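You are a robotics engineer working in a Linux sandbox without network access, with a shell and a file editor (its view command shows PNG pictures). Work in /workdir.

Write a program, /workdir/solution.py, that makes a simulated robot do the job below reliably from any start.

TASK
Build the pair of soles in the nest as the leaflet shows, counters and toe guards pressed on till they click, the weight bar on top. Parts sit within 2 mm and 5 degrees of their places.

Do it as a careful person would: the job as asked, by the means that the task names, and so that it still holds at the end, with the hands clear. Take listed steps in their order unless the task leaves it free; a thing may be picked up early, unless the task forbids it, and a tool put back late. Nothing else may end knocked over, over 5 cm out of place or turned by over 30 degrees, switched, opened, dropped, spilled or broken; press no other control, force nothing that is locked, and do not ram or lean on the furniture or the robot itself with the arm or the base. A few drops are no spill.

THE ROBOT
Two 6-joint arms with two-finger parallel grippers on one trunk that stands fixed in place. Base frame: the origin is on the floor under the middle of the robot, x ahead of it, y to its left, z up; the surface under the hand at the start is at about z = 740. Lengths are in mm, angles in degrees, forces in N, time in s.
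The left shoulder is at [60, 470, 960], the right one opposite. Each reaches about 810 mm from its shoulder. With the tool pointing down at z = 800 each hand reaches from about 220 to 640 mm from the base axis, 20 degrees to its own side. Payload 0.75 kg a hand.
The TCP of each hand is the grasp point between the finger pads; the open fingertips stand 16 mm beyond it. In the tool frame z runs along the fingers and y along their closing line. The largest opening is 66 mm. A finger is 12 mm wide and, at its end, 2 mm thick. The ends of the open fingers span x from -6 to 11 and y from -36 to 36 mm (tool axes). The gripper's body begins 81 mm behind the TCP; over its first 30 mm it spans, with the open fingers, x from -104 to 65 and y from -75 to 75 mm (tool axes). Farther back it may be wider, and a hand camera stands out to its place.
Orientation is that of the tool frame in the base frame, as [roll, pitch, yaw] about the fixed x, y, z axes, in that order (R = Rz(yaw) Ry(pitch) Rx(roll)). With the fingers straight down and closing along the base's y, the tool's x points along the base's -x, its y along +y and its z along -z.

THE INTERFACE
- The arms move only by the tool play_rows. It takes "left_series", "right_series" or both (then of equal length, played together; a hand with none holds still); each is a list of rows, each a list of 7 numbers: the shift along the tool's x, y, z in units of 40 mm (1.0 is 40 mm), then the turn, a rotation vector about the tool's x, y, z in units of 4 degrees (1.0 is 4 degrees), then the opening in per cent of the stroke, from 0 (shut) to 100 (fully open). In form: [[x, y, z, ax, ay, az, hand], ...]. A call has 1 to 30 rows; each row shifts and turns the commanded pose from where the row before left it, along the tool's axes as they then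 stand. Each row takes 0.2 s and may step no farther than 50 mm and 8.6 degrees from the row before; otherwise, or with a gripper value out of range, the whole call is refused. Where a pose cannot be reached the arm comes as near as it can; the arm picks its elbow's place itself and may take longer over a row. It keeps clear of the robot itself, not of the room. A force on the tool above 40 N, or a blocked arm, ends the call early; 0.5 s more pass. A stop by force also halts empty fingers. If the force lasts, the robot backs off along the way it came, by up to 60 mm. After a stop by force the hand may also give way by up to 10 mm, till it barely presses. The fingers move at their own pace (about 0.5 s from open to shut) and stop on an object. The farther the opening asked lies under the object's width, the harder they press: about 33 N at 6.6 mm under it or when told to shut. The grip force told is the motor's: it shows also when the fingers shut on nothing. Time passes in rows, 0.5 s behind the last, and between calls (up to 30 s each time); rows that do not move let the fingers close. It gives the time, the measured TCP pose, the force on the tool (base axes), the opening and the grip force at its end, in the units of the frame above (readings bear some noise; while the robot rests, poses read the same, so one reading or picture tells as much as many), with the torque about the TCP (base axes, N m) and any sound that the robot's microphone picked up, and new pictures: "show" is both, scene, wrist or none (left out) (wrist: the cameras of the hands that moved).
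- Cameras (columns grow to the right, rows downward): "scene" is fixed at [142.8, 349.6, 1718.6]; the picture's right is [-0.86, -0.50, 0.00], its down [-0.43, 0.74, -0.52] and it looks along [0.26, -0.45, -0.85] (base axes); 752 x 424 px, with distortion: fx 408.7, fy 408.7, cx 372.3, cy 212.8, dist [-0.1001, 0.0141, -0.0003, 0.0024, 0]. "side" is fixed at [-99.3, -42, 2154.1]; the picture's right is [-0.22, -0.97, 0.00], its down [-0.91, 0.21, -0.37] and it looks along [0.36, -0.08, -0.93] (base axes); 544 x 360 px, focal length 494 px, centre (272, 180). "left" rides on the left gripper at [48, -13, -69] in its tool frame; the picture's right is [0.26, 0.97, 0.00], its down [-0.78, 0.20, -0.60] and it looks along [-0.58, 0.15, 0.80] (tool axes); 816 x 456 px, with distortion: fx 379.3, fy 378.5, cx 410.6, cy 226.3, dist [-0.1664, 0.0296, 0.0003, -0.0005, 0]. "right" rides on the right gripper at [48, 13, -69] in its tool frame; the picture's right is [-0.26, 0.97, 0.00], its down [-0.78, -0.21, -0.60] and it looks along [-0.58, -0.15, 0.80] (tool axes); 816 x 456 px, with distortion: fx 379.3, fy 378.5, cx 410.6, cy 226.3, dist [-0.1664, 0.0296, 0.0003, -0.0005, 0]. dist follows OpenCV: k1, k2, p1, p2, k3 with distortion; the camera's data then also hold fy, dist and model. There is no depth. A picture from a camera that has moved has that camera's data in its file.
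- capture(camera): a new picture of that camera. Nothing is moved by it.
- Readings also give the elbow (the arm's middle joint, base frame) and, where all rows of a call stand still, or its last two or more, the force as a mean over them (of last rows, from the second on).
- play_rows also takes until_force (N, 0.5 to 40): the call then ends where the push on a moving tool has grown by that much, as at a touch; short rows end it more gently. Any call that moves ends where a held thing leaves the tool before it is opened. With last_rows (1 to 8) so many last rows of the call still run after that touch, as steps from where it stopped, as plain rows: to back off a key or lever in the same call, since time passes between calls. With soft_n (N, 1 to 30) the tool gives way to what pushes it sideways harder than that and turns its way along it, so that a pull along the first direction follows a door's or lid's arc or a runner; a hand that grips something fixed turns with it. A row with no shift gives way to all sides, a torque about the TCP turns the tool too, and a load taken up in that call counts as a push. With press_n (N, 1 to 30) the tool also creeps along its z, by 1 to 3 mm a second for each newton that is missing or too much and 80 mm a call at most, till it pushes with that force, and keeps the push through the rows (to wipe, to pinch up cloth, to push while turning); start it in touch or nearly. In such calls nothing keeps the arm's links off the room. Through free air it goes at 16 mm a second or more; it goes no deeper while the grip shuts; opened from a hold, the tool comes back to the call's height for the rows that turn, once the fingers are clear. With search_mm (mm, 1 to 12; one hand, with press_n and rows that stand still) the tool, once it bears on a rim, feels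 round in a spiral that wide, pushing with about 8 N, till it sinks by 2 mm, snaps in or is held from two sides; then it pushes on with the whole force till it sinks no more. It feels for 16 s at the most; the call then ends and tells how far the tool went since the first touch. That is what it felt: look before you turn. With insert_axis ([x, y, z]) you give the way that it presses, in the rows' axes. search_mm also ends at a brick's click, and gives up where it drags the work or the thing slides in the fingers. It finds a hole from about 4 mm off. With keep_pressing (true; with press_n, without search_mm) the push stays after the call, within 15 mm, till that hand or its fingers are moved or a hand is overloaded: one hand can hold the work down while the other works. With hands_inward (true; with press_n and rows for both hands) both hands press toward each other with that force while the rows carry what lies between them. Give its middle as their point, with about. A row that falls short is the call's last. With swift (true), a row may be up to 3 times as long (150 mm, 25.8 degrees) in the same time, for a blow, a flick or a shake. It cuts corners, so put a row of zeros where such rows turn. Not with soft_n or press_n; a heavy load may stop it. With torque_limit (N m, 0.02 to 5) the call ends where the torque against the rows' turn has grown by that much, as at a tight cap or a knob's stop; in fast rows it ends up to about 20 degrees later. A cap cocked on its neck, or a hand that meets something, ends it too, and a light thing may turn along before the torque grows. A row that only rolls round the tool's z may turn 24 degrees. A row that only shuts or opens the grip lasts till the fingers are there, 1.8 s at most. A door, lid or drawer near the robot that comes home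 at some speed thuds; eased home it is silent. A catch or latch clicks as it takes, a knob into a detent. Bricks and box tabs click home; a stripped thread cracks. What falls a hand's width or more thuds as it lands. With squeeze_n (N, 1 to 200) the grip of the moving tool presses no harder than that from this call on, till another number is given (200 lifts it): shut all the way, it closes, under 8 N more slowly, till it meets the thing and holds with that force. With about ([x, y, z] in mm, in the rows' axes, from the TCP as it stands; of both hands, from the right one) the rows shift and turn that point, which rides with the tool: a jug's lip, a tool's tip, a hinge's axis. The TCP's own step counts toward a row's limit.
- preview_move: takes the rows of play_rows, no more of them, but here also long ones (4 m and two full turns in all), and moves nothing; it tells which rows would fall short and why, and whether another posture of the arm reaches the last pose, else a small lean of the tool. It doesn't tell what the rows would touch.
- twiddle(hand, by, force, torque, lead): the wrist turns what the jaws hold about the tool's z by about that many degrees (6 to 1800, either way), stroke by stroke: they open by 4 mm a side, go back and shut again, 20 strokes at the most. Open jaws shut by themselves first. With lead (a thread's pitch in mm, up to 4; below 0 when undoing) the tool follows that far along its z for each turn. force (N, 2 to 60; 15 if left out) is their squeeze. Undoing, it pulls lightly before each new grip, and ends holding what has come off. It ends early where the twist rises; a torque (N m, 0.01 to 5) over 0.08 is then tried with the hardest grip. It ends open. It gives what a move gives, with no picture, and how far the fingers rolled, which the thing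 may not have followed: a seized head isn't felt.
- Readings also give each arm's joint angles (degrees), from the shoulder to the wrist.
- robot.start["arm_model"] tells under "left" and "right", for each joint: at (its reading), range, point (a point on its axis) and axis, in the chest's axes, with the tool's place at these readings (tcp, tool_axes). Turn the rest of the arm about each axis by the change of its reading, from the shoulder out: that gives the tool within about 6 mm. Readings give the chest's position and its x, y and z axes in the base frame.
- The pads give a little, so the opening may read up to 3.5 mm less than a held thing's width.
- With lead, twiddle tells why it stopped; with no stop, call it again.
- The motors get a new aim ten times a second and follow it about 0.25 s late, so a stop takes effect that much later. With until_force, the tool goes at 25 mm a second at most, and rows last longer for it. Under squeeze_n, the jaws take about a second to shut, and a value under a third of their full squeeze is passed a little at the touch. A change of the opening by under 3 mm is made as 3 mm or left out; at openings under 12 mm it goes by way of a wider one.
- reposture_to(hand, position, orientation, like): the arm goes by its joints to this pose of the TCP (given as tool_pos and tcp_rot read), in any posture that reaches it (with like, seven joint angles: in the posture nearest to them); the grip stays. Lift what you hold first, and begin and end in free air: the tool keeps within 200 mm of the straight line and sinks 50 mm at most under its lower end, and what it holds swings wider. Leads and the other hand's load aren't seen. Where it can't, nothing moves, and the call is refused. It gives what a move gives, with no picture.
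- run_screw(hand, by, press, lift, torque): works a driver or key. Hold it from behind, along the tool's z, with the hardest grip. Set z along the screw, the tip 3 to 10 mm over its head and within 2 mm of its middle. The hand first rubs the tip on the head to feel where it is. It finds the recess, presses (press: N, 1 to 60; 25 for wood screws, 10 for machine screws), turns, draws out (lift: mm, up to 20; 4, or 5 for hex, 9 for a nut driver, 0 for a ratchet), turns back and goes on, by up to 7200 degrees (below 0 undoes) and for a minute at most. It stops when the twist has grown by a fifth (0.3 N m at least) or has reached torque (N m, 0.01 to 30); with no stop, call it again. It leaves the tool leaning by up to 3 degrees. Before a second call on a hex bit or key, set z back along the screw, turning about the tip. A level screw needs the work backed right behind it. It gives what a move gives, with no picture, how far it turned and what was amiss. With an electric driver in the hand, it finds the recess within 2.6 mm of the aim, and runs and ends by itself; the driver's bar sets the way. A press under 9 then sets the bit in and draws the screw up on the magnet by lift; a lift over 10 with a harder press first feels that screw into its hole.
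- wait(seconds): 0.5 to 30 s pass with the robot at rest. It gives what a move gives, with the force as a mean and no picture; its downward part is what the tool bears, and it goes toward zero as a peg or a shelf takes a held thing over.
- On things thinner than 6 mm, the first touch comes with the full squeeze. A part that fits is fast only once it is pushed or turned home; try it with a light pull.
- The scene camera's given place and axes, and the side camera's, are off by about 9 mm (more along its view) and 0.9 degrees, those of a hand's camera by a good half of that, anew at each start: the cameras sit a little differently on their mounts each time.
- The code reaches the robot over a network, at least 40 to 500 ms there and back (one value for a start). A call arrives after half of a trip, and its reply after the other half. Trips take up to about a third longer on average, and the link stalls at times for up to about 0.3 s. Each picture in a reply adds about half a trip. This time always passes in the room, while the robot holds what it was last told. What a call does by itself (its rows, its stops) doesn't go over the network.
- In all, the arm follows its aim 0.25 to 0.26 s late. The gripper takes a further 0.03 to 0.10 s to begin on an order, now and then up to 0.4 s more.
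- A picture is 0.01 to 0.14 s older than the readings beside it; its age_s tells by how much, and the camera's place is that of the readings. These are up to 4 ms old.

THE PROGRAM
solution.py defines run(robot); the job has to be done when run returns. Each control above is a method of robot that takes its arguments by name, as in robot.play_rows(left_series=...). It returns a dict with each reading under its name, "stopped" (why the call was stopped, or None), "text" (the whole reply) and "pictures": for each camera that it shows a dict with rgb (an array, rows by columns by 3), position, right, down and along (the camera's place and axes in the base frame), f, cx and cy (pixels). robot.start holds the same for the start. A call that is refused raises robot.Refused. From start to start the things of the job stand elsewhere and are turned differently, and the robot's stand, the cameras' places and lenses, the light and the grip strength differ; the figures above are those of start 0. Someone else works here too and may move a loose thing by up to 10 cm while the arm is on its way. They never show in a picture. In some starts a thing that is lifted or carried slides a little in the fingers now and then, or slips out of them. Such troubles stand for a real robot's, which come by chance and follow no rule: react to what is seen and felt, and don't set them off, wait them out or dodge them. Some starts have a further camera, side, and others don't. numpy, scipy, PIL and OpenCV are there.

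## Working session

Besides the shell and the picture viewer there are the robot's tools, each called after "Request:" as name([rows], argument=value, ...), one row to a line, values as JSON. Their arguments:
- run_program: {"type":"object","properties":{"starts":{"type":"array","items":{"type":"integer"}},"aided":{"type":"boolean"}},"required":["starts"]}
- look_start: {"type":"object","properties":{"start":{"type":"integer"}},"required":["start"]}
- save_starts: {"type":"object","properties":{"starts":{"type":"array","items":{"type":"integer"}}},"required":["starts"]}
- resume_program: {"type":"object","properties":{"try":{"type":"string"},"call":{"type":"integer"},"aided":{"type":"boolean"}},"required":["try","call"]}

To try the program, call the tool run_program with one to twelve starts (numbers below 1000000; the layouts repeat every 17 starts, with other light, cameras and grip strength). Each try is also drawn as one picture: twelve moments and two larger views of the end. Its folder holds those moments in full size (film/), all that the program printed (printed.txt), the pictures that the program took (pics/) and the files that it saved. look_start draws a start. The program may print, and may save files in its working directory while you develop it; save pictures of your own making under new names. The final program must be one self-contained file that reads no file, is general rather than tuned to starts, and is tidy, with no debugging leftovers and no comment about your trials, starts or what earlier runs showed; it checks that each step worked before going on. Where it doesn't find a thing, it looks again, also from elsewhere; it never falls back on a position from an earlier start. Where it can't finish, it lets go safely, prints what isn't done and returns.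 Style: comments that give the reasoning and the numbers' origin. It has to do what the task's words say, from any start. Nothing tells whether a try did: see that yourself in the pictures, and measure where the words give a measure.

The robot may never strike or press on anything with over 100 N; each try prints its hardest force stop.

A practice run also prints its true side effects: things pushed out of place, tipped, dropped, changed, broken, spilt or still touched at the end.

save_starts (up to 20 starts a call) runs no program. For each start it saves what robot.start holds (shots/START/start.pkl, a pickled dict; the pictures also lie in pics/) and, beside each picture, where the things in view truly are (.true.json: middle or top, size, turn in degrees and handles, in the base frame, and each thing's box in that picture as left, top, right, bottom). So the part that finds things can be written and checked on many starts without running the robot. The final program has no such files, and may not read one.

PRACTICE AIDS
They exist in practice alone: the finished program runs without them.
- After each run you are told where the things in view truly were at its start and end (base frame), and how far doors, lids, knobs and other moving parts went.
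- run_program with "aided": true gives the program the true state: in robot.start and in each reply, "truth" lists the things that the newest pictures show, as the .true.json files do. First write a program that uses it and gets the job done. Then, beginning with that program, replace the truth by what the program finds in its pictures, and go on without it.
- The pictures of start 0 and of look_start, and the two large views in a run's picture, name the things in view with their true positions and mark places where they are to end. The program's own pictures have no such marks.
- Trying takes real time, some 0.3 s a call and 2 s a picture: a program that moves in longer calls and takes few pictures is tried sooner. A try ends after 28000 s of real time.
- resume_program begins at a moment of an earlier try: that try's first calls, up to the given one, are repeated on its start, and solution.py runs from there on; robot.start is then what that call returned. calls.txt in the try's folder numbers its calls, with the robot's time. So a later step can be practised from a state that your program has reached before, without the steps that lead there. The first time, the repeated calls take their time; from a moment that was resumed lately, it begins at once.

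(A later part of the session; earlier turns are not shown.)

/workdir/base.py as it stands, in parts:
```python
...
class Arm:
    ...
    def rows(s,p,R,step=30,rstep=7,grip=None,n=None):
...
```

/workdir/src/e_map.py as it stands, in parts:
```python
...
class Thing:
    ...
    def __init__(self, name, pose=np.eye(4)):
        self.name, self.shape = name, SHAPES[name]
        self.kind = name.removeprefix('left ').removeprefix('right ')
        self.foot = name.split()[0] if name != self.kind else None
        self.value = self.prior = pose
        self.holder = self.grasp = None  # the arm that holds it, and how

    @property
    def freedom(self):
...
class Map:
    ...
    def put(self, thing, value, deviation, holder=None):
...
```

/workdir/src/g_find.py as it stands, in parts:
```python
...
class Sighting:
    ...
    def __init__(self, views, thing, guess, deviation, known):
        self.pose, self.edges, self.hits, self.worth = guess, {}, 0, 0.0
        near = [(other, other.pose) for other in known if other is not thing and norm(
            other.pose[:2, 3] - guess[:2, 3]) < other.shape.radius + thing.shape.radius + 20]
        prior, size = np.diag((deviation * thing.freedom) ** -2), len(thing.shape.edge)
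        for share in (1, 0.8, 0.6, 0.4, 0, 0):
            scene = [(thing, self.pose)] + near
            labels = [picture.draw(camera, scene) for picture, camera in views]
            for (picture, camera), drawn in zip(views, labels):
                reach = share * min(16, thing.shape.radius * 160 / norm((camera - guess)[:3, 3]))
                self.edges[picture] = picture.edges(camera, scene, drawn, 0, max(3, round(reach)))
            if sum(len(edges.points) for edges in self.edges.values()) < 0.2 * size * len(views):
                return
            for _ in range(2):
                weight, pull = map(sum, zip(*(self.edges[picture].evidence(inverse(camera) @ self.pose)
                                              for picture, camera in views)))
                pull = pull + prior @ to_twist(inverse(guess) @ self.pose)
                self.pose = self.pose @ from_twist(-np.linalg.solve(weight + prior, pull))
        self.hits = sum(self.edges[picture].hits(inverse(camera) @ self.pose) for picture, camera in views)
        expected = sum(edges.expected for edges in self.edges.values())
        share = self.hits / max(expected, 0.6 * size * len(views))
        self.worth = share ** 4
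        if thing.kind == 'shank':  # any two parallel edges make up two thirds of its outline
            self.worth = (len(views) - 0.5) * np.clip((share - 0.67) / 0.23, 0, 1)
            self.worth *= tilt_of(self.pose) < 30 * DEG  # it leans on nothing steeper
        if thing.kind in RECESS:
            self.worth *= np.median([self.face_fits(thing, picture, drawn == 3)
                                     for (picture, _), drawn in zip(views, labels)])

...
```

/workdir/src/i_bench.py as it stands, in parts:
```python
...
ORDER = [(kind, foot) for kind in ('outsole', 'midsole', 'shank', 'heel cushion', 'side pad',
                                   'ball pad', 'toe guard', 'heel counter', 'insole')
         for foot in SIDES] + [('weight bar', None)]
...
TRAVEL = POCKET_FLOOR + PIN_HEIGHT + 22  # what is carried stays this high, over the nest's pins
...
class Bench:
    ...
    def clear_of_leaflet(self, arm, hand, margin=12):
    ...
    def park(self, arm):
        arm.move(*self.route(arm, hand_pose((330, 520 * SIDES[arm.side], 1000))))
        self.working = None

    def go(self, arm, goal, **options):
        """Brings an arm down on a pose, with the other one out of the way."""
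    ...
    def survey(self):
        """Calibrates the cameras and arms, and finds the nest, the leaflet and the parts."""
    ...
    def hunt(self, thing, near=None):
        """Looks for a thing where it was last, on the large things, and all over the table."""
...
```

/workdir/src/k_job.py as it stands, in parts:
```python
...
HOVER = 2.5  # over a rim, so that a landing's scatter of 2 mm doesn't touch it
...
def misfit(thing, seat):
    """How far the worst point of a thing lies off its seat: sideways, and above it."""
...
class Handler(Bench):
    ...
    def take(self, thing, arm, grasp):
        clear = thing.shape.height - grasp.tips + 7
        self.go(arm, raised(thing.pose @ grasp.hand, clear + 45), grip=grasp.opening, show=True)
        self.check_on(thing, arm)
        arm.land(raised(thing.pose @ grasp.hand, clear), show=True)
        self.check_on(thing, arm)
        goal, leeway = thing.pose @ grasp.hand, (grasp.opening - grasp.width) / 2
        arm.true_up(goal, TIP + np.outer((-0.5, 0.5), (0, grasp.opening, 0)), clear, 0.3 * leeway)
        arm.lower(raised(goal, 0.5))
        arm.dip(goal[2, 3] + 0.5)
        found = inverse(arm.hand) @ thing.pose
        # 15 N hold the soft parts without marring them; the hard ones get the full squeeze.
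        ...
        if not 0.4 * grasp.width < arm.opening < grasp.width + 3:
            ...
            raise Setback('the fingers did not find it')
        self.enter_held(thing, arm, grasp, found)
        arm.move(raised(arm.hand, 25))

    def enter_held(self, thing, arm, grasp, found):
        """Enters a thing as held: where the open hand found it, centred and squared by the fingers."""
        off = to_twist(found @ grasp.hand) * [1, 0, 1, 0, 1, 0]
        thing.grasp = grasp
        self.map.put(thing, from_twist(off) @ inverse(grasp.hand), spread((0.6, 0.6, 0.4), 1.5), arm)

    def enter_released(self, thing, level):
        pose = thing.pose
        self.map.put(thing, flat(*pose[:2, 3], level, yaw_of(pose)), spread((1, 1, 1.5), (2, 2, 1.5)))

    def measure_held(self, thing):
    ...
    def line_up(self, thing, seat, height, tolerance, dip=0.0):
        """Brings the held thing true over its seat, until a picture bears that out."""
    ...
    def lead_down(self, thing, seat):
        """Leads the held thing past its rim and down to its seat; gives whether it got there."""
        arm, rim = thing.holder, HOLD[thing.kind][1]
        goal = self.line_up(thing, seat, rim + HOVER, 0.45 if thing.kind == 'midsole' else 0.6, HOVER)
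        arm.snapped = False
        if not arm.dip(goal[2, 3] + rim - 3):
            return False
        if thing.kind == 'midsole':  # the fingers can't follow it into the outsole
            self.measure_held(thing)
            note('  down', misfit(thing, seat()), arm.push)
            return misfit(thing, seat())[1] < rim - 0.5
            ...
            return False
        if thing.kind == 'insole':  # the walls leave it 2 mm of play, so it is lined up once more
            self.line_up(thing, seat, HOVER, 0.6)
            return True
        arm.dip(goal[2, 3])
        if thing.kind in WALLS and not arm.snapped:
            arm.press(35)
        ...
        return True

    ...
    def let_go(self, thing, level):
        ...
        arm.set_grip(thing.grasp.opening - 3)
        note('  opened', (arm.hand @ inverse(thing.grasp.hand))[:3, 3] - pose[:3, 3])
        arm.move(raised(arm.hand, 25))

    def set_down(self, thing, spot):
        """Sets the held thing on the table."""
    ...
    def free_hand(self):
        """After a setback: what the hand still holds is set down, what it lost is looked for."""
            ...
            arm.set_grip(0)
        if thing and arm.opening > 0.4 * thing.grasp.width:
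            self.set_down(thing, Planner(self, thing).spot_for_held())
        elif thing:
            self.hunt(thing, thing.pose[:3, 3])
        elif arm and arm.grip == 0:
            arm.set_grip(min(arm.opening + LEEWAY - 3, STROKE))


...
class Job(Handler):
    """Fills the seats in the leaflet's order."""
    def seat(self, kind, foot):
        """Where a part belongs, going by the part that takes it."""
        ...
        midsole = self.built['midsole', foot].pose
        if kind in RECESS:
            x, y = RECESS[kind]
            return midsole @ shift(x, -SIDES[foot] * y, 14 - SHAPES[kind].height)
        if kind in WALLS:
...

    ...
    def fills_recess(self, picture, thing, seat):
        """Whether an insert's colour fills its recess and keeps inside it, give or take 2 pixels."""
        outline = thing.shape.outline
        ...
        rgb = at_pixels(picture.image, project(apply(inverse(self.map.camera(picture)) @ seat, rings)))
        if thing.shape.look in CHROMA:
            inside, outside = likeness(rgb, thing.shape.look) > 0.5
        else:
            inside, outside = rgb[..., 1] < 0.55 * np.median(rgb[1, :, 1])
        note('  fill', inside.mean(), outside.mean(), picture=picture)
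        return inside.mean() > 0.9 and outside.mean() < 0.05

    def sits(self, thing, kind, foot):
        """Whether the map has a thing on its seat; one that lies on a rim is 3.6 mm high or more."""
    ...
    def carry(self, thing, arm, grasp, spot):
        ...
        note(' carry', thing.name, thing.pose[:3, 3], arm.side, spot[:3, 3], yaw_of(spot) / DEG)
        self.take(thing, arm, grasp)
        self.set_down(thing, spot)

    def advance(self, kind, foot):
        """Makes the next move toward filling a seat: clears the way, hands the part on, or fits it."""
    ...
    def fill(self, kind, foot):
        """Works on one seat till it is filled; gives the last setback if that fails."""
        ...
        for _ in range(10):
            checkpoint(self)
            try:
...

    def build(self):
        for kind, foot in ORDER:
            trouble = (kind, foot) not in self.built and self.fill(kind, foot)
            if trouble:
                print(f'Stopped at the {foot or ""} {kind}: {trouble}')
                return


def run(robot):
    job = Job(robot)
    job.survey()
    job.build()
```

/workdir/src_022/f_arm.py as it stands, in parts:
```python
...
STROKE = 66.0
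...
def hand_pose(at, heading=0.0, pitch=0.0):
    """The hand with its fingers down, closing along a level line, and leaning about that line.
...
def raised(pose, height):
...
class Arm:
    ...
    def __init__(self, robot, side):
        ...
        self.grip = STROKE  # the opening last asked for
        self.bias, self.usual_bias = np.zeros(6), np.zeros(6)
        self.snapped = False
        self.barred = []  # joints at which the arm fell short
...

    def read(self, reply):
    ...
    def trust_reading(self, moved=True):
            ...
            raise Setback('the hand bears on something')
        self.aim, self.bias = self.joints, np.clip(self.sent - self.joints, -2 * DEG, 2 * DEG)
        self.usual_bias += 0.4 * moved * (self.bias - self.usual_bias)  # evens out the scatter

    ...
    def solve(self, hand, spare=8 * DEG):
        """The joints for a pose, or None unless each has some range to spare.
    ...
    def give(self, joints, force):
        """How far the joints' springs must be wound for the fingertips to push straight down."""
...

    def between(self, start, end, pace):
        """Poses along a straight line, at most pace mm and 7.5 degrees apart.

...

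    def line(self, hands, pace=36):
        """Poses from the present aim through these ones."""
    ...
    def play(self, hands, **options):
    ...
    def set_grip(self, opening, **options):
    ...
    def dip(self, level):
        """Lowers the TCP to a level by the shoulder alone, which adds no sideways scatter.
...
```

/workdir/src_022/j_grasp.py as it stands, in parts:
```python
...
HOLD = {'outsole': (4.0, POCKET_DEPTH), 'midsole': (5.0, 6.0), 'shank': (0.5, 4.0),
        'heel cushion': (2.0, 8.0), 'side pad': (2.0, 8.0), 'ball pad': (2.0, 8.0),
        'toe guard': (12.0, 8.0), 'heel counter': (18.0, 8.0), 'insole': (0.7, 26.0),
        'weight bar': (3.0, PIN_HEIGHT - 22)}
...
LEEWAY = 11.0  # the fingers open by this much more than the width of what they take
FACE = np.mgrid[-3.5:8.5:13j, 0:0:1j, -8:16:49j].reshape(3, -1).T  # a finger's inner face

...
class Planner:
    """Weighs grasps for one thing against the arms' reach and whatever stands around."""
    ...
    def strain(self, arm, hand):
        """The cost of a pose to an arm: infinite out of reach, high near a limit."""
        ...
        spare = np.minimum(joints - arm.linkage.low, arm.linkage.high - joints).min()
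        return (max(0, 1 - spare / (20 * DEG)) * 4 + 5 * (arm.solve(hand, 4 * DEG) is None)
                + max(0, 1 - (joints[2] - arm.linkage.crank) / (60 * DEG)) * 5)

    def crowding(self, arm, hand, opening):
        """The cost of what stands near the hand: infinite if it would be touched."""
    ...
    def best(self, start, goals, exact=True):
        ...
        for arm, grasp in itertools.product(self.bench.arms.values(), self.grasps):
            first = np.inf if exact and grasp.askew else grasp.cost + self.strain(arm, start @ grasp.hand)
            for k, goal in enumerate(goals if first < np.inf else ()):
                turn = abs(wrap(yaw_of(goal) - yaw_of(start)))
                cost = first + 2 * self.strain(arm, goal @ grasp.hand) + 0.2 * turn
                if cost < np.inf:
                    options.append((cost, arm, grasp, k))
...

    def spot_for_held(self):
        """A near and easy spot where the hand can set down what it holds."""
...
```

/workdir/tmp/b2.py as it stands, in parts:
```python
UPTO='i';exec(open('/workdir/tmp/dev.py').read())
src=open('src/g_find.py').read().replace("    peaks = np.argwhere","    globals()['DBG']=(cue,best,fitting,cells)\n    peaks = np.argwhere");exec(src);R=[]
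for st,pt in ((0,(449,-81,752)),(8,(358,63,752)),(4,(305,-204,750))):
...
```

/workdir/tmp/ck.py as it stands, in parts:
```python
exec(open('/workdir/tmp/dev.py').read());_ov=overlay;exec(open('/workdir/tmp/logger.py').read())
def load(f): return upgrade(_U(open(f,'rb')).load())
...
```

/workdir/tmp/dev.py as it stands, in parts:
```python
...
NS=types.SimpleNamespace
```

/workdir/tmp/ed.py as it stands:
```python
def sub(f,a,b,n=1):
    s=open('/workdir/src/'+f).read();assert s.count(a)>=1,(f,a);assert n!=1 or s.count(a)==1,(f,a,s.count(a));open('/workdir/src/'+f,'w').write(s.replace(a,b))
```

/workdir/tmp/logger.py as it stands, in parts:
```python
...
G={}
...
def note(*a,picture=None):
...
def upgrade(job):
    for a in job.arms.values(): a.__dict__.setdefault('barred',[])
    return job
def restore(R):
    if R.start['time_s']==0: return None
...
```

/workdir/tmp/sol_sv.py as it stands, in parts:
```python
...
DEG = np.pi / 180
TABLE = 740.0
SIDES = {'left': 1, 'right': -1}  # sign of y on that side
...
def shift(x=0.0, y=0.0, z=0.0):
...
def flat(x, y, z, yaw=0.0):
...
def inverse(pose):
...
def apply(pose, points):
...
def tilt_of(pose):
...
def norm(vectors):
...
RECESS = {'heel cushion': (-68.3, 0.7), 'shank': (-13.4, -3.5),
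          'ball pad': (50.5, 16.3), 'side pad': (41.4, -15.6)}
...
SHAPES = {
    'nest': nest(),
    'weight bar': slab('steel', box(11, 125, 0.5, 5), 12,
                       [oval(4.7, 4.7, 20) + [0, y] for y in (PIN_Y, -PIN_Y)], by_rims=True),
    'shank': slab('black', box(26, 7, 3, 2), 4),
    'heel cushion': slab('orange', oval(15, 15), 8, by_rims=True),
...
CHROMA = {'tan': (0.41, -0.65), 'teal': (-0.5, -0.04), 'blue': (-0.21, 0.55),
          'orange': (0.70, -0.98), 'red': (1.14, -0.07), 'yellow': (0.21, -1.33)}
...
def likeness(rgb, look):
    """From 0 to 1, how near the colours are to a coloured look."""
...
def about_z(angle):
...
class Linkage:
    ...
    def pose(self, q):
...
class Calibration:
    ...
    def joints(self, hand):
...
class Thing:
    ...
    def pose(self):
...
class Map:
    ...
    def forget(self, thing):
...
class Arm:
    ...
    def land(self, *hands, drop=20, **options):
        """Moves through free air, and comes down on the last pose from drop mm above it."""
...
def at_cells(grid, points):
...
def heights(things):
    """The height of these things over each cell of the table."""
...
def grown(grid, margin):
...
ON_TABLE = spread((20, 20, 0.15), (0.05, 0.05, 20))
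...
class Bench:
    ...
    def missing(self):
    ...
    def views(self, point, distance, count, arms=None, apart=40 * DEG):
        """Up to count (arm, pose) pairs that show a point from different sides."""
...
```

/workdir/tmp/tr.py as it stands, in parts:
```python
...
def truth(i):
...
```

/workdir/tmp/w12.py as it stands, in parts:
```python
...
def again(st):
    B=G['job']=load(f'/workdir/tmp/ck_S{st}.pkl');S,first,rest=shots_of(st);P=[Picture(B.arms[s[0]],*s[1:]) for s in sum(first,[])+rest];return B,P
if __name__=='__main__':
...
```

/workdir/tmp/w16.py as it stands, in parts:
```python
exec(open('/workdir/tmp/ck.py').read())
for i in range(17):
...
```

```bash
cd /workdir && python - <<'E'
import sys; sys.path.insert(0,'tmp')
from ed import sub
# arm: load
sub('f_arm.py', """        self.bias, self.usual_bias = np.zeros(6), np.zeros(6)
""", """        self.bias, self.usual_bias, self.wind = np.zeros((3, 6))
""")
sub('f_arm.py', "np.clip(self.sent - self.joints, -2 * DEG, 2 * DEG)", "np.clip(self.sent - self.joints, -3 * DEG, 3 * DEG)")
sub('f_arm.py', """    def between(self, start, end, pace):""", '''    def bear(self, load):
        """Winds the joints' springs up for a load of this many newtons in the hand."""
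        change = self.give(self.joints, -load) - self.wind
        self.bias, self.usual_bias, self.wind = change + [self.bias, self.usual_bias, self.wind]

    def leverage(self, hand):
        """How far from the shoulder the hand and its load weigh: midway from wrist to TCP."""
        return norm((apply(hand, (0, 0, -self.linkage.hand / 2)) - self.linkage.shoulder)[:2])

    def between(self, start, end, pace):''')
sub('j_grasp.py', """FACE = np.mgrid""", """BAR_WEIGHT, BAR_LEVERAGE = 5.0, 480.0  # farther out than this, the shoulder barely lifts the bar
FACE = np.mgrid""")
sub('j_grasp.py', """        return (max(0, 1 - spare / (20 * DEG)) * 4 + 5 * (arm.solve(hand, 4 * DEG) is None)
                + max(0, 1 - (joints[2] - arm.linkage.crank) / (60 * DEG)) * 5)
""", """        return (max(0, 1 - spare / (20 * DEG)) * 4 + 5 * (arm.solve(hand, 4 * DEG) is None)
                + max(0, 1 - (joints[2] - arm.linkage.crank) / (60 * DEG)) * 5
                + max(0, arm.leverage(hand) - BAR_LEVERAGE) / 30 * (self.thing.kind == 'weight bar'))
""")
sub('j_grasp.py', """    def spot_for_held(self):""", '''    def slid_nearer(self):
        """The hand's pose after the shortest slide over bare table that lets it lift the held bar."""
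        arm, outline = self.thing.holder, apply(self.thing.pose, self.thing.shape.outline)
        options = [(max(arm.leverage(arm.hand), BAR_LEVERAGE), arm.hand)]
        for angle in np.arange(0, 360, 10) * DEG:
            for way in range(10, 221, 10):
                move = shift(*way * about_z(angle)[:, 0])
                hand, swept = move @ arm.hand, apply(move, outline)
                if ((at_cells(self.far, swept) > TABLE).any() or at_cells(self.unknown, swept).mean() > 0.1
                        or arm.solve(hand, 2 * DEG) is None or not self.bench.clear_of_leaflet(arm, hand, 6)):
                    break
                options.append((max(arm.leverage(hand), BAR_LEVERAGE) + way / 100, hand))
        return min(options, key=lambda option: option[0])[1]

    def spot_for_held(self):''')
sub('k_job.py', """        self.enter_held(thing, arm, grasp, found)
        arm.move(raised(arm.hand, 25))
""", '''        self.enter_held(thing, arm, grasp, found)

    def raise_held(self, thing):
        """Lifts a thing that was just taken; the heavy bar slowly, and from nearer if need be."""
        arm = thing.holder
        if thing.kind != 'weight bar':
            return arm.move(raised(arm.hand, 25))
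        hand = raised(Planner(self, thing).slid_nearer(), 2)
        note('  slide', (hand - arm.hand)[:3, 3], arm.leverage(arm.hand), arm.leverage(hand))
        arm.bear(BAR_WEIGHT)
        arm.play(arm.line([hand], 10) + arm.between(hand, raised(hand, TRAVEL + 10 - TABLE), 7))
        note('  lifted', thing.pose[:3, 3], (arm.sent - arm.joints) / DEG, arm.bias / DEG, arm.reply[arm.side + '_force'])
''')
sub('k_job.py', """        if thing.kind == 'insole':  # the walls leave it 2 mm of play, so it is lined up once more
            self.line_up(thing, seat, HOVER, 0.6)
            return True
        arm.dip(goal[2, 3])
""", """        if thing.kind == 'insole':  # the walls leave it 2 mm of play, so it is lined up once more
            goal = self.line_up(thing, seat, HOVER, 0.6, HOVER)
        arm.dip(goal[2, 3])
""")
sub('k_job.py', """        arm, rim = thing.holder, HOLD[thing.kind][1]
        for _ in range(4):
            self.go(""", """        arm, rim = thing.holder, HOLD[thing.kind][1]
        if thing.kind == 'insole' and misfit(thing, seat()).max() < 5:
            # Lifted out again, it could catch on a wall, so it is only nudged into place.
            arm.dip(self.line_up(thing, seat, HOVER, 0.6, HOVER)[2, 3])
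            return self.let_go(thing, seat()[2, 3])
        self.raise_held(thing)
        for _ in range(4):
            self.go(""")
sub('k_job.py', """        note('  opened', (arm.hand @ inverse(thing.grasp.hand))[:3, 3] - pose[:3, 3])
""", """        note('  opened', (arm.hand @ inverse(thing.grasp.hand))[:3, 3] - pose[:3, 3])
        arm.bear(0)
""")
sub('k_job.py', """        if thing and arm.opening > 0.4 * thing.grasp.width:
            self.set_down(thing, Planner(self, thing).spot_for_held())
        elif thing:
            self.hunt(thing, thing.pose[:3, 3])
""", """        if thing and arm.opening < 0.4 * thing.grasp.width:
            arm.bear(0)
            self.hunt(thing, thing.pose[:3, 3])
        elif thing and thing.pose[2, 3] < TABLE + 3:
            self.let_go(thing, TABLE)
        elif thing:
            self.set_down(thing, Planner(self, thing).spot_for_held())
""")
sub('k_job.py', """        self.take(thing, arm, grasp)
        self.set_down(thing, spot)
""", """        self.take(thing, arm, grasp)
        self.raise_held(thing)
        self.set_down(thing, spot)
""")
sub('k_job.py', """        if kind in RECESS:
            self.map.forget(thing)
""", """        if kind == 'shank':  # its edges can't be told from the recess's
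            self.map.forget(thing)
""")
sub('k_job.py', '''        """Whether an insert's colour fills its recess and keeps inside it, give or take 2 pixels."""''', '''        """Whether a shank's dark fills its recess and keeps inside it, give or take 2 pixels."""''')
sub('k_job.py', """        if thing.shape.look in CHROMA:
            inside, outside = likeness(rgb, thing.shape.look) > 0.5
        else:
            inside, outside = rgb[..., 1] < 0.55 * np.median(rgb[1, :, 1])
""", """        inside, outside = rgb[..., 1] < 0.55 * np.median(rgb[1, :, 1])
""")
s=open('src/k_job.py').read()
i=s.index("    def build(self):")
s=s[:i]+'''    def build(self):
        """Fills the seats one by one; gives the trouble that stopped it, if any."""
        for shank in [part for part in self.parts if part.kind == 'shank']:
            if shank not in self.map.things:  # unseen, it might be buried under a sole
                self.hunt(shank)
        for kind, foot in ORDER:
            if (kind, foot) not in self.built and (trouble := self.fill(kind, foot)):
                return trouble
        return None

    def withdraw(self):
        """Sets down what is still held, and takes the open hand well clear of the work."""
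        for _ in range(4):
            try:
                self.free_hand()
                if self.working:
                    self.working.set_grip(self.working.grip)
                    self.park(self.working)
                return
            except Setback as setback:
                print(f'Withdrawing: {setback}')

    def undone(self):
        """The parts that are not built in, or that the last pictures show off their seats."""
        return [f'{foot or ""} {kind}'.strip() for kind, foot in ORDER
                if (kind, foot) not in self.built or kind in ('insole', 'weight bar')
                and not self.sits(self.built[kind, foot], kind, foot)]


def run(robot):
    job = Job(robot)
    try:
        job.survey()
        trouble = job.build()
    except (Setback, robot.Refused) as setback:
        trouble = str(setback)
    job.withdraw()
    if job.undone():
        print(f'Not done: {", ".join(job.undone())} ({trouble or "shifted by a later step"}).')
    else:
        print('Both soles are built, with the weight bar on top.')
'''
s=s.replace("""                    self.working.set_grip(self.working.grip)
""","")
open('src/k_job.py','w').write(s)
sub('i_bench.py', "hand_pose((330, 520 * SIDES[arm.side], 1000))))", "hand_pose((330, 520 * SIDES[arm.side], 1000))), grip=STROKE)")
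s=open('tmp/logger.py').read()
s=s.replace("a.__dict__.setdefault('barred',[])","a.__dict__.setdefault('barred',[]);a.__dict__.setdefault('wind',np.zeros(6))")
open('tmp/logger.py','w').write(s)
E
cat > tmp/x3.py <<'E'
def main(robot):
    job=G['job']=restore(robot)
    if job is None:
        job=G['job']=Job(robot);job.survey()
        for t in job.parts: note(t.name,t.pose[:3,3] if t in job.map.things else 'MISSING')
    try: trouble=job.build()
    except (Setback,robot.Refused) as e: trouble=str(e)
    job.withdraw();note('END',trouble,job.undone());print('END',trouble,job.undone(),'sim %.0f'%robot.t,file=sys.__stdout__)
E
cat tmp/svA.txt tmp/svB.txt
```

```text
0 err [ 0.41  0.15 -0.09] [0.52 0.4  0.35] ['MISSING ball pad'] 70s
1 err [ 0.74  0.84 -0.13] [3.41 1.27 0.33] [] 74s
```

```bash
cd /workdir && grep -n "SETBACK\|no free" runs/019_start*/out.txt | cut -c1-200 | head -40; grep -B12 -A6 "no free way" runs/019_start6/out.txt | cut -c1-170 | head -60
```

```text
runs/019_start13/out.txt:217: 216   578 SETBACK the fingers did not find it
runs/019_start13/out.txt:301: 291   744 SETBACK the hand does not settle
runs/019_start13/out.txt:302: 292   745 SETBACK there is no room to set it down
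runs/019_start13/out.txt:303: 293   746 SETBACK there is no room to set it down
runs/019_start13/out.txt:304: 294   748 SETBACK there is no room to set it down
runs/019_start13/out.txt:305: 295   750 SETBACK there is no room to set it down
runs/019_start13/out.txt:306: 296   751 SETBACK there is no room to set it down
runs/019_start13/out.txt:307: 297   753 SETBACK there is no room to set it down
runs/019_start13/out.txt:308: 298   754 SETBACK there is no room to set it down
runs/019_start13/out.txt:309: 299   756 SETBACK there is no room to set it down
runs/019_start13/out.txt:310: 300   757 SETBACK there is no room to set it down
runs/019_start5/out.txt:511: 480  1322 SETBACK the hand does not settle
runs/019_start5/out.txt:540: 512  1401 SETBACK the hand does not settle
runs/019_start5/out.txt:570: 545  1482 SETBACK the hand does not settle
runs/019_start5/out.txt:598: 576  1559 SETBACK the hand does not settle
runs/019_start5/out.txt:627: 608  1638 SETBACK the hand does not settle
runs/019_start5/out.txt:683: 664  1773 SETBACK the hand does not settle
runs/019_start5/out.txt:712: 698  1861 SETBACK the hand does not settle
runs/019_start5/out.txt:742: 731  1942 SETBACK the hand does not settle
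runs/019_start5/out.txt:772: 764  2024 SETBACK the hand does not settle
runs/019_start5/out.txt:818: 811  2134 SETBACK the hand does not settle
runs/019_start6/out.txt:112: 126   404 SETBACK it is not where it was
runs/019_start6/out.txt:115: 129   419 SETBACK no arm can take the shank
runs/019_start6/out.txt:118: 132   432 SETBACK no arm can take the shank
runs/019_start6/out.txt:123: 135   446 SETBACK no arm can take the shank
runs/019_start6/out.txt:125: 135   446 SETBACK no free way there
runs/019_start6/out.txt:127: 135   446 SETBACK no free way there
runs/019_start6/out.txt:129: 135   446 SETBACK no free way there
runs/019_start6/out.txt:131: 135   446 SETBACK no free way there
runs/019_start6/out.txt:133: 135   446 SETBACK no free way there
runs/019_start6/out.txt:135: 135   446 SETBACK no free way there
runs/019_start6/out.txt:136:Stopped at the left shank: no free way there
runs/019_start8/out.txt:264: 258   578 SETBACK the arm fell short
runs/019_start8/out.txt:267: 260   581 SETBACK the arm fell short
runs/019_start8/out.txt:270: 262   584 SETBACK the arm fell short
runs/019_start8/out.txt:273: 264   587 SETBACK the arm fell short
runs/019_start8/out.txt:276: 266   591 SETBACK the arm fell short
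runs/019_start8/out.txt:279: 268   594 SETBACK the arm fell short
runs/019_start8/out.txt:282: 270   597 SETBACK the arm fell short
runs/019_start8/out.txt:285: 272   600 SETBACK the arm fell short
 126   404 shank left [414.62 805.53 734.47] cost inf None None
 129   419   hunt shank 3 [534.94 886.71 756.8 ]
 129   419 SETBACK no arm can take the shank
 129   419 shank left [534.94 886.71 756.8 ] cost inf None None
 132   432   hunt shank 3 [691.41 966.39 747.42]
 132   432 SETBACK no arm can take the shank
 132   432 shank left [691.41 966.39 747.42] cost inf None None
 132   432   hunt shank 0 False
 132   432   hunt shank 0 False
 135   446   hunt shank 2 [416.9   -1.45 796.27]
 135   446 SETBACK no arm can take the shank
 135   446 shank left [416.9   -1.45 796.27] cost 14.16 left 42.0
 135   446 SETBACK no free way there
 135   446 shank left [416.9   -1.45 796.27] cost 14.16 left 42.0
 135   446 SETBACK no free way there
 135   446 shank left [416.9   -1.45 796.27] cost 14.16 left 42.0
 135   446 SETBACK no free way there
 135   446 shank left [416.9   -1.45 796.27] cost 14.16 left 42.0
 135   446 SETBACK no free way there
 135   446 shank left [416.9   -1.45 796.27] cost 14.16 left 42.0
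 135   446 SETBACK no free way there
 135   446 shank left [416.9   -1.45 796.27] cost 14.16 left 42.0
 135   446 SETBACK no free way there
Stopped at the left shank: no free way there
cpu 151.11593044199998 sim 445.9
```

```bash
cd /workdir && python - <<'E'
import sys; sys.path.insert(0,'tmp')
from ed import sub
sub('g_find.py', """            self.worth *= tilt_of(self.pose) < 30 * DEG  # it leans on nothing steeper
""", """            # It lies on nothing steeper or higher than this.
            self.worth *= tilt_of(self.pose) < 30 * DEG and TABLE - 5 < self.pose[2, 3] < TABLE + 40
""")
sub('e_map.py', """        self.holder = self.grasp = None  # the arm that holds it, and how
""", """        self.holder = self.grasp = None  # the arm that holds it, and how
        self.tried = []  # the (arm, grasp) pairs used on it so far
""")
sub('j_grasp.py', """            first = np.inf if exact and grasp.askew else grasp.cost + self.strain(arm, start @ grasp.hand)
""", """            first = np.inf if exact and grasp.askew else grasp.cost + self.strain(arm, start @ grasp.hand)
            # A grasp that has not led to the goal before makes way for one that is nearly as good.
            first += 2 * sum(arm is other and abs(grasp.hand - tried.hand)[:3, :3].max() < 0.2
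                             for other, tried in self.thing.tried)
""")
sub('k_job.py', """        clear = thing.shape.height - grasp.tips + 7
""", """        clear = thing.shape.height - grasp.tips + 7
        thing.tried.append((arm, grasp))
""")
sub('k_job.py', """            except Setback as setback:
                print(f'Withdrawing: {setback}')""", """            except (Setback, refused) as setback:
                print(f'Withdrawing: {setback}')""")
sub('k_job.py', "def withdraw(self):", "def withdraw(self, refused):")
sub('k_job.py', "    job.withdraw()\n", "    job.withdraw(robot.Refused)\n")
s=open('tmp/logger.py').read()
s=s.replace("    return job\ndef restore","    for t in job.parts+[job.nest]: t.__dict__.setdefault('tried',[])\n    return job\ndef restore")
open('tmp/logger.py','w').write(s)
s=open('tmp/x3.py').read().replace('job.withdraw()','job.withdraw(robot.Refused)');open('tmp/x3.py','w').write(s)
E
cat > tmp/dry.py <<'E'
# kinematic dry run of the whole build from the offline survey checkpoints
exec(open('/workdir/tmp/ck.py').read())
V='-v' in sys.argv
def dry(st):
    B=load(f'/workdir/tmp/ck_S{st}.pkl');G['job']=B;G['R']=NS(n=0,t=0);out=[];rows=[0]
    for t in B.map.things: t.shape=SHAPES[t.name]
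    def mynote(*a,picture=None):
        if V: print(*a)
        if a[0] in('SETBACK',' carry'): out.append(' '.join(map(str,a)))
        elif a[0]=='  slide': out.append('slide %s lev %.0f -> %.0f'%(a[1].round(),a[2],a[3]))
        elif len(a)>3 and isinstance(a[3],str) and a[3]=='cost' and (a[4]>7 or a[0]=='weight bar'): out.append('%s %s %s cost %.0f %s %s'%(a[0],a[1],a[2].round(),a[4],a[5],a[6] and round(a[6])))
    globals()['note']=mynote;globals()['checkpoint']=lambda j:None
    for a in B.arms.values():
        def drive(aims,grip=None,a=a,**k):
            rows[0]+=len(aims);a.aim=a.joints=a.sent=aims[-1];a.push=0
            if grip is not None: a.grip=a.opening=grip
            if a.wind.any(): a.maxlev=max(getattr(a,'maxlev',0),a.leverage(a.hand))
        def set_grip(o,a=a,**k):
            a.grip=o;a.opening=o or [t for t in B.parts if t.tried and t.tried[-1][0] is a and norm(t.pose[:3,3]-a.hand[:3,3])<45 and t is B.last][0].tried[-1][1].width
        def press(m,a=a): a.snapped=True
        a.drive,a.set_grip,a.press=drive,set_grip,press;a.trust_reading=lambda *x:None;a.true_up=lambda goal,p,h,*x,a=a:(a.land(raised(goal,h),drop=12),False)[1]
        a.dip=lambda level,a=a:(a.play([raised(a.hand,level-a.hand[2,3])]),True)[1];a.reply={a.side+'_force':0}
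    def check_on(t,arm): B.last=t;B.bare|=grown((heights([t])>TABLE).astype('u1'),15)>0
    B.check_on=check_on;B.measure_held=lambda t:t.value
    def inspect(thing,kind,foot):
        vs=B.views(B.seat(kind,foot)[:3,3],150+thing.shape.radius,2,apart=95*DEG)
        if len(vs)<2: out.append(f'{kind} {foot}: {len(vs)} views')
        for arm,h in vs: B.go(arm,h,grip=STROKE)
        return True
    B.inspect=inspect
    def hunt(t,near=None): raise RuntimeError('hunt '+t.name)
    B.hunt=hunt
    if st==0:
        t=B.missing()[0];tr=[x for x in truth(0) if x['name']=='ball pad'];p=max(tr,key=lambda x:min(norm(o.pose[:2,3]-x['centre'][:2]) for o in B.map.things if o.name=='ball pad'))
        B.map.put(t,flat(*p['centre'][:2],TABLE,(p['yaw']+90)*DEG),ON_TABLE)
    t0=time.time()
    try: r=B.build();B.withdraw(KeyError)
    except RuntimeError as e: r=e
    print(st,r,B.undone(),'rows',rows[0],'%.0fs'%(time.time()-t0),'maxlev',[round(getattr(a,'maxlev',0)) for a in B.arms.values()],*['\n    '+o[:150] for o in out],flush=True)
for st in [int(x) for x in sys.argv[1:] if x!='-v']: dry(st)
E
sleep 420; cat tmp/svA.txt tmp/svB.txt
```

```text
0 err [ 0.41  0.15 -0.09] [0.52 0.4  0.35] ['MISSING ball pad'] 70s
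2 err [-3.77  1.27 -0.14] [0.33 0.43 0.28] [] 71s
4 err [-2.72  1.84 -0.17] [1.14 0.45 0.43] [] 103s
6 err [ 5.73  3.58 -0.25] [2.99 1.08 0.46] [] 106s
8 err [-4.07 -1.42 -0.14] [0.88 0.54 0.42] [] 101s
10 err [-3.83  1.66 -0.1 ] [0.55 0.36 0.22] [] 107s
1 err [ 0.74  0.84 -0.13] [3.41 1.27 0.33] [] 74s
3 err [-1.15 -1.01 -0.19] [0.77 0.51 0.33] [] 71s
5 err [ 2.97 -1.35 -0.23] [0.45 0.49 0.42] [] 101s
7 err [ 2.72 -2.06 -0.11] [0.48 0.37 0.28] [] 110s
9 err [-0.61 -1.61 -0.12] [0.4  0.35 0.29] [] 99s
11 err [ 2.09  1.14 -0.2 ] [0.73 0.41 0.36] [] 106s
```

```bash
cd /workdir && sleep 240; cat tmp/svA.txt tmp/svB.txt | tail -20; cat > tmp/w17.py <<'E'
exec(open('/workdir/tmp/ck.py').read())
for st in (1,6):
    B=load(f'/workdir/tmp/ck_S{st}.pkl');TR=truth(st)
    for t in B.parts:
        c=[x for x in TR if x['name']==t.name];ctr=apply(t.pose,(t.shape.cloud.min(0)+t.shape.cloud.max(0))/2)
        if c: print(st,t.name,ctr.round(),min([ctr-x['centre'] for x in c],key=norm).round(1))
E
python tmp/w17.py
```

```text
0 err [ 0.41  0.15 -0.09] [0.52 0.4  0.35] ['MISSING ball pad'] 70s
2 err [-3.77  1.27 -0.14] [0.33 0.43 0.28] [] 71s
4 err [-2.72  1.84 -0.17] [1.14 0.45 0.43] [] 103s
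6 err [ 5.73  3.58 -0.25] [2.99 1.08 0.46] [] 106s
8 err [-4.07 -1.42 -0.14] [0.88 0.54 0.42] [] 101s
10 err [-3.83  1.66 -0.1 ] [0.55 0.36 0.22] [] 107s
12 err [-2.15  2.02 -0.2 ] [0.39 0.37 0.37] [] 105s
14 err [-3.92 -1.25 -0.16] [0.92 0.48 0.41] [] 92s
1 err [ 0.74  0.84 -0.13] [3.41 1.27 0.33] [] 74s
3 err [-1.15 -1.01 -0.19] [0.77 0.51 0.33] [] 71s
5 err [ 2.97 -1.35 -0.23] [0.45 0.49 0.42] [] 101s
7 err [ 2.72 -2.06 -0.11] [0.48 0.37 0.28] [] 110s
9 err [-0.61 -1.61 -0.12] [0.4  0.35 0.29] [] 99s
11 err [ 2.09  1.14 -0.2 ] [0.73 0.41 0.36] [] 106s
13 err [-0.97  0.45 -0.22] [0.55 0.32 0.42] [] 101s
15 err [-1.11  1.83 -0.17] [0.88 0.57 0.34] [] 93s
1 left outsole [293. 102. 745.] [-0.6  0.1  0.2]
1 right outsole [ 344. -307.  745.] [ 4.  -0.2  0. ]
1 left midsole [287. 202. 747.] [-1.6  0.1 -0. ]
1 right midsole [ 287. -420.  747.] [ 5.3 -0.5 -0. ]
1 shank [ 508. -481.  744.] [5.4 1.4 0.1]
1 shank [678. 181. 742.] [-1.5  3.2 -0.3]
1 heel cushion [ 526. -213.  744.] [ 1.9  2.2 -0.1]
1 heel cushion [281. 404. 744.] [-3.6 -0.8  0. ]
1 side pad [561. 301. 744.] [-2.8  2.2 -0.1]
1 side pad [ 442. -425.  744.] [ 4.   1.3 -0. ]
1 ball pad [ 617. -381.  744.] [3.3 2.6 0. ]
1 ball pad [402. 412. 744.] [-3.1  0.  -0.1]
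1 left heel counter [496. 371. 757.] [-2.8  1.2  0. ]
1 left insole [305. 301. 752.] [-2.8 -0.4 -0.3]
1 right insole [ 286. -526.  751.] [ 6.2 -0.8 -1.3]
1 weight bar [468. -84. 746.] [ 0.8  1.8 -0.2]
6 left outsole [291. 207. 745.] [4.5 2.1 0.1]
6 right outsole [ 321. -215.  745.] [8.1 2.  0.1]
6 left midsole [275. 324. 747.] [2.9 2.3 0. ]
6 right midsole [ 298. -310.  747.] [9.5 2.5 0. ]
6 shank [418. -43. 753.] [ 6.7  3.4 -0.4]
6 shank [514. 527. 742.] [ 1.6  3.7 -0.3]
6 heel cushion [ 505. -181.  744.] [ 7.5  4.4 -0. ]
6 heel cushion [612. 256. 744.] [ 3.5  5.  -0.1]
6 side pad [ 504. -433.  744.] [ 9.9  4.9 -0.1]
6 side pad [679. 329. 744.] [ 3.   5.3 -0.1]
6 ball pad [459. 339. 744.] [ 2.4  3.7 -0.1]
6 ball pad [ 436. -332.  744.] [9.5 3.9 0. ]
6 left heel counter [511. 208. 757.] [ 4.   4.8 -0. ]
6 left insole [310. 445. 751.] [ 2.1  2.7 -1.3]
6 right insole [ 338. -414.  750.] [10.3  2.6 -1.5]
6 weight bar [476.  -1. 746.] [ 6.1  4.1 -0.3]
```

```bash
cd /workdir && export OMP_NUM_THREADS=1 OPENBLAS_NUM_THREADS=1; sleep 30; (timeout 500 python tmp/dry.py 0 2 4 6 8 10 12 14 > tmp/dA.txt 2>&1 &); timeout 500 python tmp/dry.py 1 3 5 7 9 11 13 15 16 > tmp/dB.txt 2>&1; sleep 15; cat tmp/dA.txt tmp/dB.txt | cut -c1-200
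```

```text
Traceback (most recent call last):
  File "/workdir/tmp/dry.py", line 40, in <module>
    for st in [int(x) for x in sys.argv[1:] if x!='-v']: dry(st)
                                                         ~~~^^^^
  File "/workdir/tmp/dry.py", line 37, in dry
    try: r=B.build();B.withdraw(KeyError)
           ~~~~~~~^^
  File "/workdir/src/k_job.py", line 338, in build
    if (kind, foot) not in self.built and (trouble := self.fill(kind, foot)):
                                                      ~~~~~~~~~^^^^^^^^^^^^
  File "/workdir/src/k_job.py", line 324, in fill
    self.advance(kind, foot)
    ~~~~~~~~~~~~^^^^^^^^^^^^
  File "/workdir/src/k_job.py", line 309, in advance
    self.take(thing, arm, grasp)
    ~~~~~~~~~^^^^^^^^^^^^^^^^^^^
  File "/workdir/src/k_job.py", line 64, in take
    arm.set_grip(0, squeeze_n=200 if thing.kind in (*WALLS, 'weight bar', 'shank') else 15)
    ~~~~~~~~~~~~^^^^^^^^^^^^^^^^^^^^^^^^^^^^^^^^^^^^^^^^^^^^^^^^^^^^^^^^^^^^^^^^^^^^^^^^^^^
  File "/workdir/tmp/dry.py", line 19, in set_grip
    a.grip=o;a.opening=o or [t for t in B.parts if t.tried and t.tried[-1][0] is a and norm(t.pose[:3,3]-a.hand[:3,3])<45 and t is B.last][0].tried[-1][1].width
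                            ~~~~~~~~~~~~~~~~~~~~~~~~~~~~~~~~~~~~~~~~~~~~~~~~~~~~~~~~~~~~~~~~~~~~~~~~~~~~~~~~~~~~~~~~~~~~~~~~~~~~~~~~~~~~~~^^^
IndexError: list index out of range
```

```bash
cd /workdir && export OMP_NUM_THREADS=1 OPENBLAS_NUM_THREADS=1; pkill -f dry.py; wc tmp/dA.txt tmp/dB.txt; sed -i 's/a.grip=o;a.opening=o or .*/a.grip=o;a.opening=o or B.last.tried[-1][1].width/' tmp/dry.py; (timeout 200 python -u tmp/dry.py 0 -v > tmp/dA.txt 2>&1 &); timeout 200 python -u tmp/dry.py 1 -v > tmp/dB.txt 2>&1; grep -v "grip\|let go\|opened\|down\|RESULT" tmp/dA.txt tmp/dB.txt | cut -c1-170 | tail -60
```

```text
  23  119 1380 tmp/dA.txt
  23  119 1380 tmp/dB.txt
  46  238 2760 total
tmp/dA.txt: carry shank [449.46 -80.66 751.88] right [ 480. -380.  740.] 90.0
tmp/dA.txt:outsole left [332.36  20.38 740.17] cost 0.9498576258422985 right -10.0
tmp/dB.txt:outsole left [293.46 102.02 740.18] cost 4.900967661963038 left -10.0
tmp/dB.txt:outsole right [ 344.05 -307.1   740.  ] cost 0.271883834556098 right -10.0
tmp/dB.txt:midsole left [287.41 202.   740.  ] cost 4.795129646320067 left -10.0
tmp/dB.txt:midsole right [ 287.32 -419.45  739.95] cost 0.005018765766787681 right 0.0
tmp/dB.txt:shank left [678.44 181.24 739.75] cost inf None None
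tmp/dB.txt: carry shank [678.44 181.24 739.75] left [320.  60. 740.] 0.0
tmp/dB.txt:shank left [320.  60. 740.] cost 3.9023318828254845 left -20.0
tmp/dB.txt:shank right [ 508.45 -480.37  742.09] cost 0.2681266506545885 right 0.0
tmp/dB.txt:heel cushion left [281.38 404.18 740.03] cost 0.8956045672386052 left -10.0
tmp/dB.txt:heel cushion right [ 525.89 -212.76  739.87] cost 0.25203395593223854 right -10.0
tmp/dB.txt:side pad left [561.17 301.22 739.91] cost 1.0020303778567725 left -20.0
tmp/dB.txt:side pad right [ 441.99 -424.73  739.98] cost 0.002029717739617354 right 0.0
tmp/dB.txt:ball pad left [401.88 412.   739.89] cost 7.8581088066739895 left 28.0
tmp/dB.txt:ball pad right [ 617.34 -381.43  740.02] cost 8.015504824821958 right -35.0
tmp/dB.txt:toe guard left [523.63 -81.5  740.12] cost 4.7093360679057445 right -28.0
tmp/dB.txt:toe guard right [ 496.99 -310.1   740.3 ] cost 0.026329160445940403 right 0.0
tmp/dB.txt:heel counter left [496.8  371.3  740.16] cost 8.54983337767473 left 10.0
tmp/dB.txt:heel counter right [ 620.76 -497.72  740.06] cost 5.600343021340431 right -10.0
tmp/dB.txt:insole left [305.24 300.46 749.72] cost 3.601449821298439 left -20.0
tmp/dB.txt:insole right [ 286.21 -525.71  748.67] cost 1.5053085480242254 right 0.0
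tmp/dB.txt:weight bar None [467.82 -84.2  739.77] cost 2.9332238431300834 right -20.0
tmp/dB.txt:  slide [   0. -100.    2.] 537.9911778994989 478.9105887869577
tmp/dB.txt:  lifted [ 467.82 -184.2   829.47] [0. 0. 0. 0. 0. 0.] [-0.   -0.61 -0.38  1.16 -0.18  0.  ] 0
tmp/dB.txt:1 None [] rows 2016 8s maxlev [0, 479] 
tmp/dB.txt:    shank left [678. 181. 740.] cost inf None None 
tmp/dB.txt:     carry shank [678.44 181.24 739.75] left [320.  60. 740.] 0.0 
tmp/dB.txt:    ball pad left [402. 412. 740.] cost 8 left 28 
tmp/dB.txt:    ball pad right [ 617. -381.  740.] cost 8 right -35 
tmp/dB.txt:    heel counter left [497. 371. 740.] cost 9 left 10 
tmp/dB.txt:    weight bar None [468. -84. 740.] cost 3 right -20 
tmp/dB.txt:    slide [   0. -100.    2.] lev 538 -> 479
```

```bash
cd /workdir && cat tmp/dA.txt | tail -20; export OMP_NUM_THREADS=1 OPENBLAS_NUM_THREADS=1;  timeout -s INT 30 python -u tmp/dry.py 0 -v 2>&1 | tail -30 | cut -c1-200
```

```text
 grip 14.0 14.0 0.1 [0.  0.  0.5] 0
  let go [0.  6.5] [-0.   0.   6.5  0.  -0.  -0. ]
  opened [0.  0.  0.5]
RESULT shank left True
shank right [ 466.12 -516.37  748.09] cost 0.004507304668376832 right 0.0
 grip 14.0 14.0 0.1 [0.  0.  0.5] 0
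  let go [0.  6.5] [ 0.   0.   6.5  0.  -0.   0. ]
  opened [-0.  -0.   0.5]
RESULT shank right True
heel cushion left [559.49  45.46 740.13] cost 7.840313571866602 left -42.0
 grip 30.0 30.0 0.1 [-0.  -0.   0.5] 0
  let go [ 0.  10.5] [ 0.  -0.  10.5 -0.  -0.  -0. ]
  opened [-0.   0.   0.5]
RESULT heel cushion left True
heel cushion right [ 527.25 -376.62  740.04] cost 0.00012571199199795657 right 0.0
 grip 30.0 30.0 0.1 [ 0.  -0.   0.5] 0
  let go [ 0.  10.5] [-0.   0.  10.5 -0.   0.   0. ]
  opened [-0.  -0.   0.5]
RESULT heel cushion right True
side pad left [522.64 234.52 739.92] cost 12.216088496846858 left -42.0
insole right [ 344.41 -623.19  748.7 ] cost 0.0011163407430853313 right 0.0
 grip 40.3 40.3 0.1 [-0.   0.   0.5] 0
  down [0.  2.5] 0
  let go [0. 0.] [ 0.  0. -0.  0. -0.  0.]
  opened [0.  0.  0.5]
RESULT insole right True
weight bar None [ 520.44 -204.63  739.65] cost 1.6876909337353718 right -10.0
 grip 22.0 22.0 0.1 [0.  0.  0.5] 0
  slide [-13.89 -78.78   2.  ] 523.1295294923282 477.60388400004194
  lifted [ 506.55 -283.42  829.35] [0. 0. 0. 0. 0. 0.] [-0.   -0.57 -0.34  0.64 -0.08  0.  ] 0
  down [0. 0.] 0
  let go [0. 0.] [-0.  0.  0. -0. -0.  0.]
  opened [ 0.  -0.   0.5]
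RESULT weight bar None True
0 None [] rows 2217 27s maxlev [0, 478] 
     carry shank [449.46 -80.66 751.88] right [ 480. -380.  740.] 90.0 
    midsole left [361. 123. 740.] cost inf None None 
     carry left midsole [360.63 122.9  739.96] left [340.  20. 740.] 45.0 
    heel cushion left [559.  45. 740.] cost 8 left -42 
    side pad left [523. 235. 740.] cost 12 left -42 
     carry side pad [522.64 234.52 739.92] left [260.   0. 740.] 0.0 
    ball pad left [313. 286. 740.] cost inf None None 
     carry ball pad [312.93 286.28 740.04] left [260.   0. 740.] 0.0 
    heel counter left [639.  33. 740.] cost inf None None 
     carry left heel counter [639.3   32.63 740.06] left [300.   0. 740.] 90.0 
    heel counter right [ 743. -543.  740.] cost 16 right -35 
    insole left [344. 213. 750.] cost inf None None 
     carry left insole [343.79 213.23 749.81] left [340.  20. 740.] 45.0 
    weight bar None [ 520. -205.  740.] cost 2 right -10 
    slide [-14. -79.   2.] lev 523 -> 478
```

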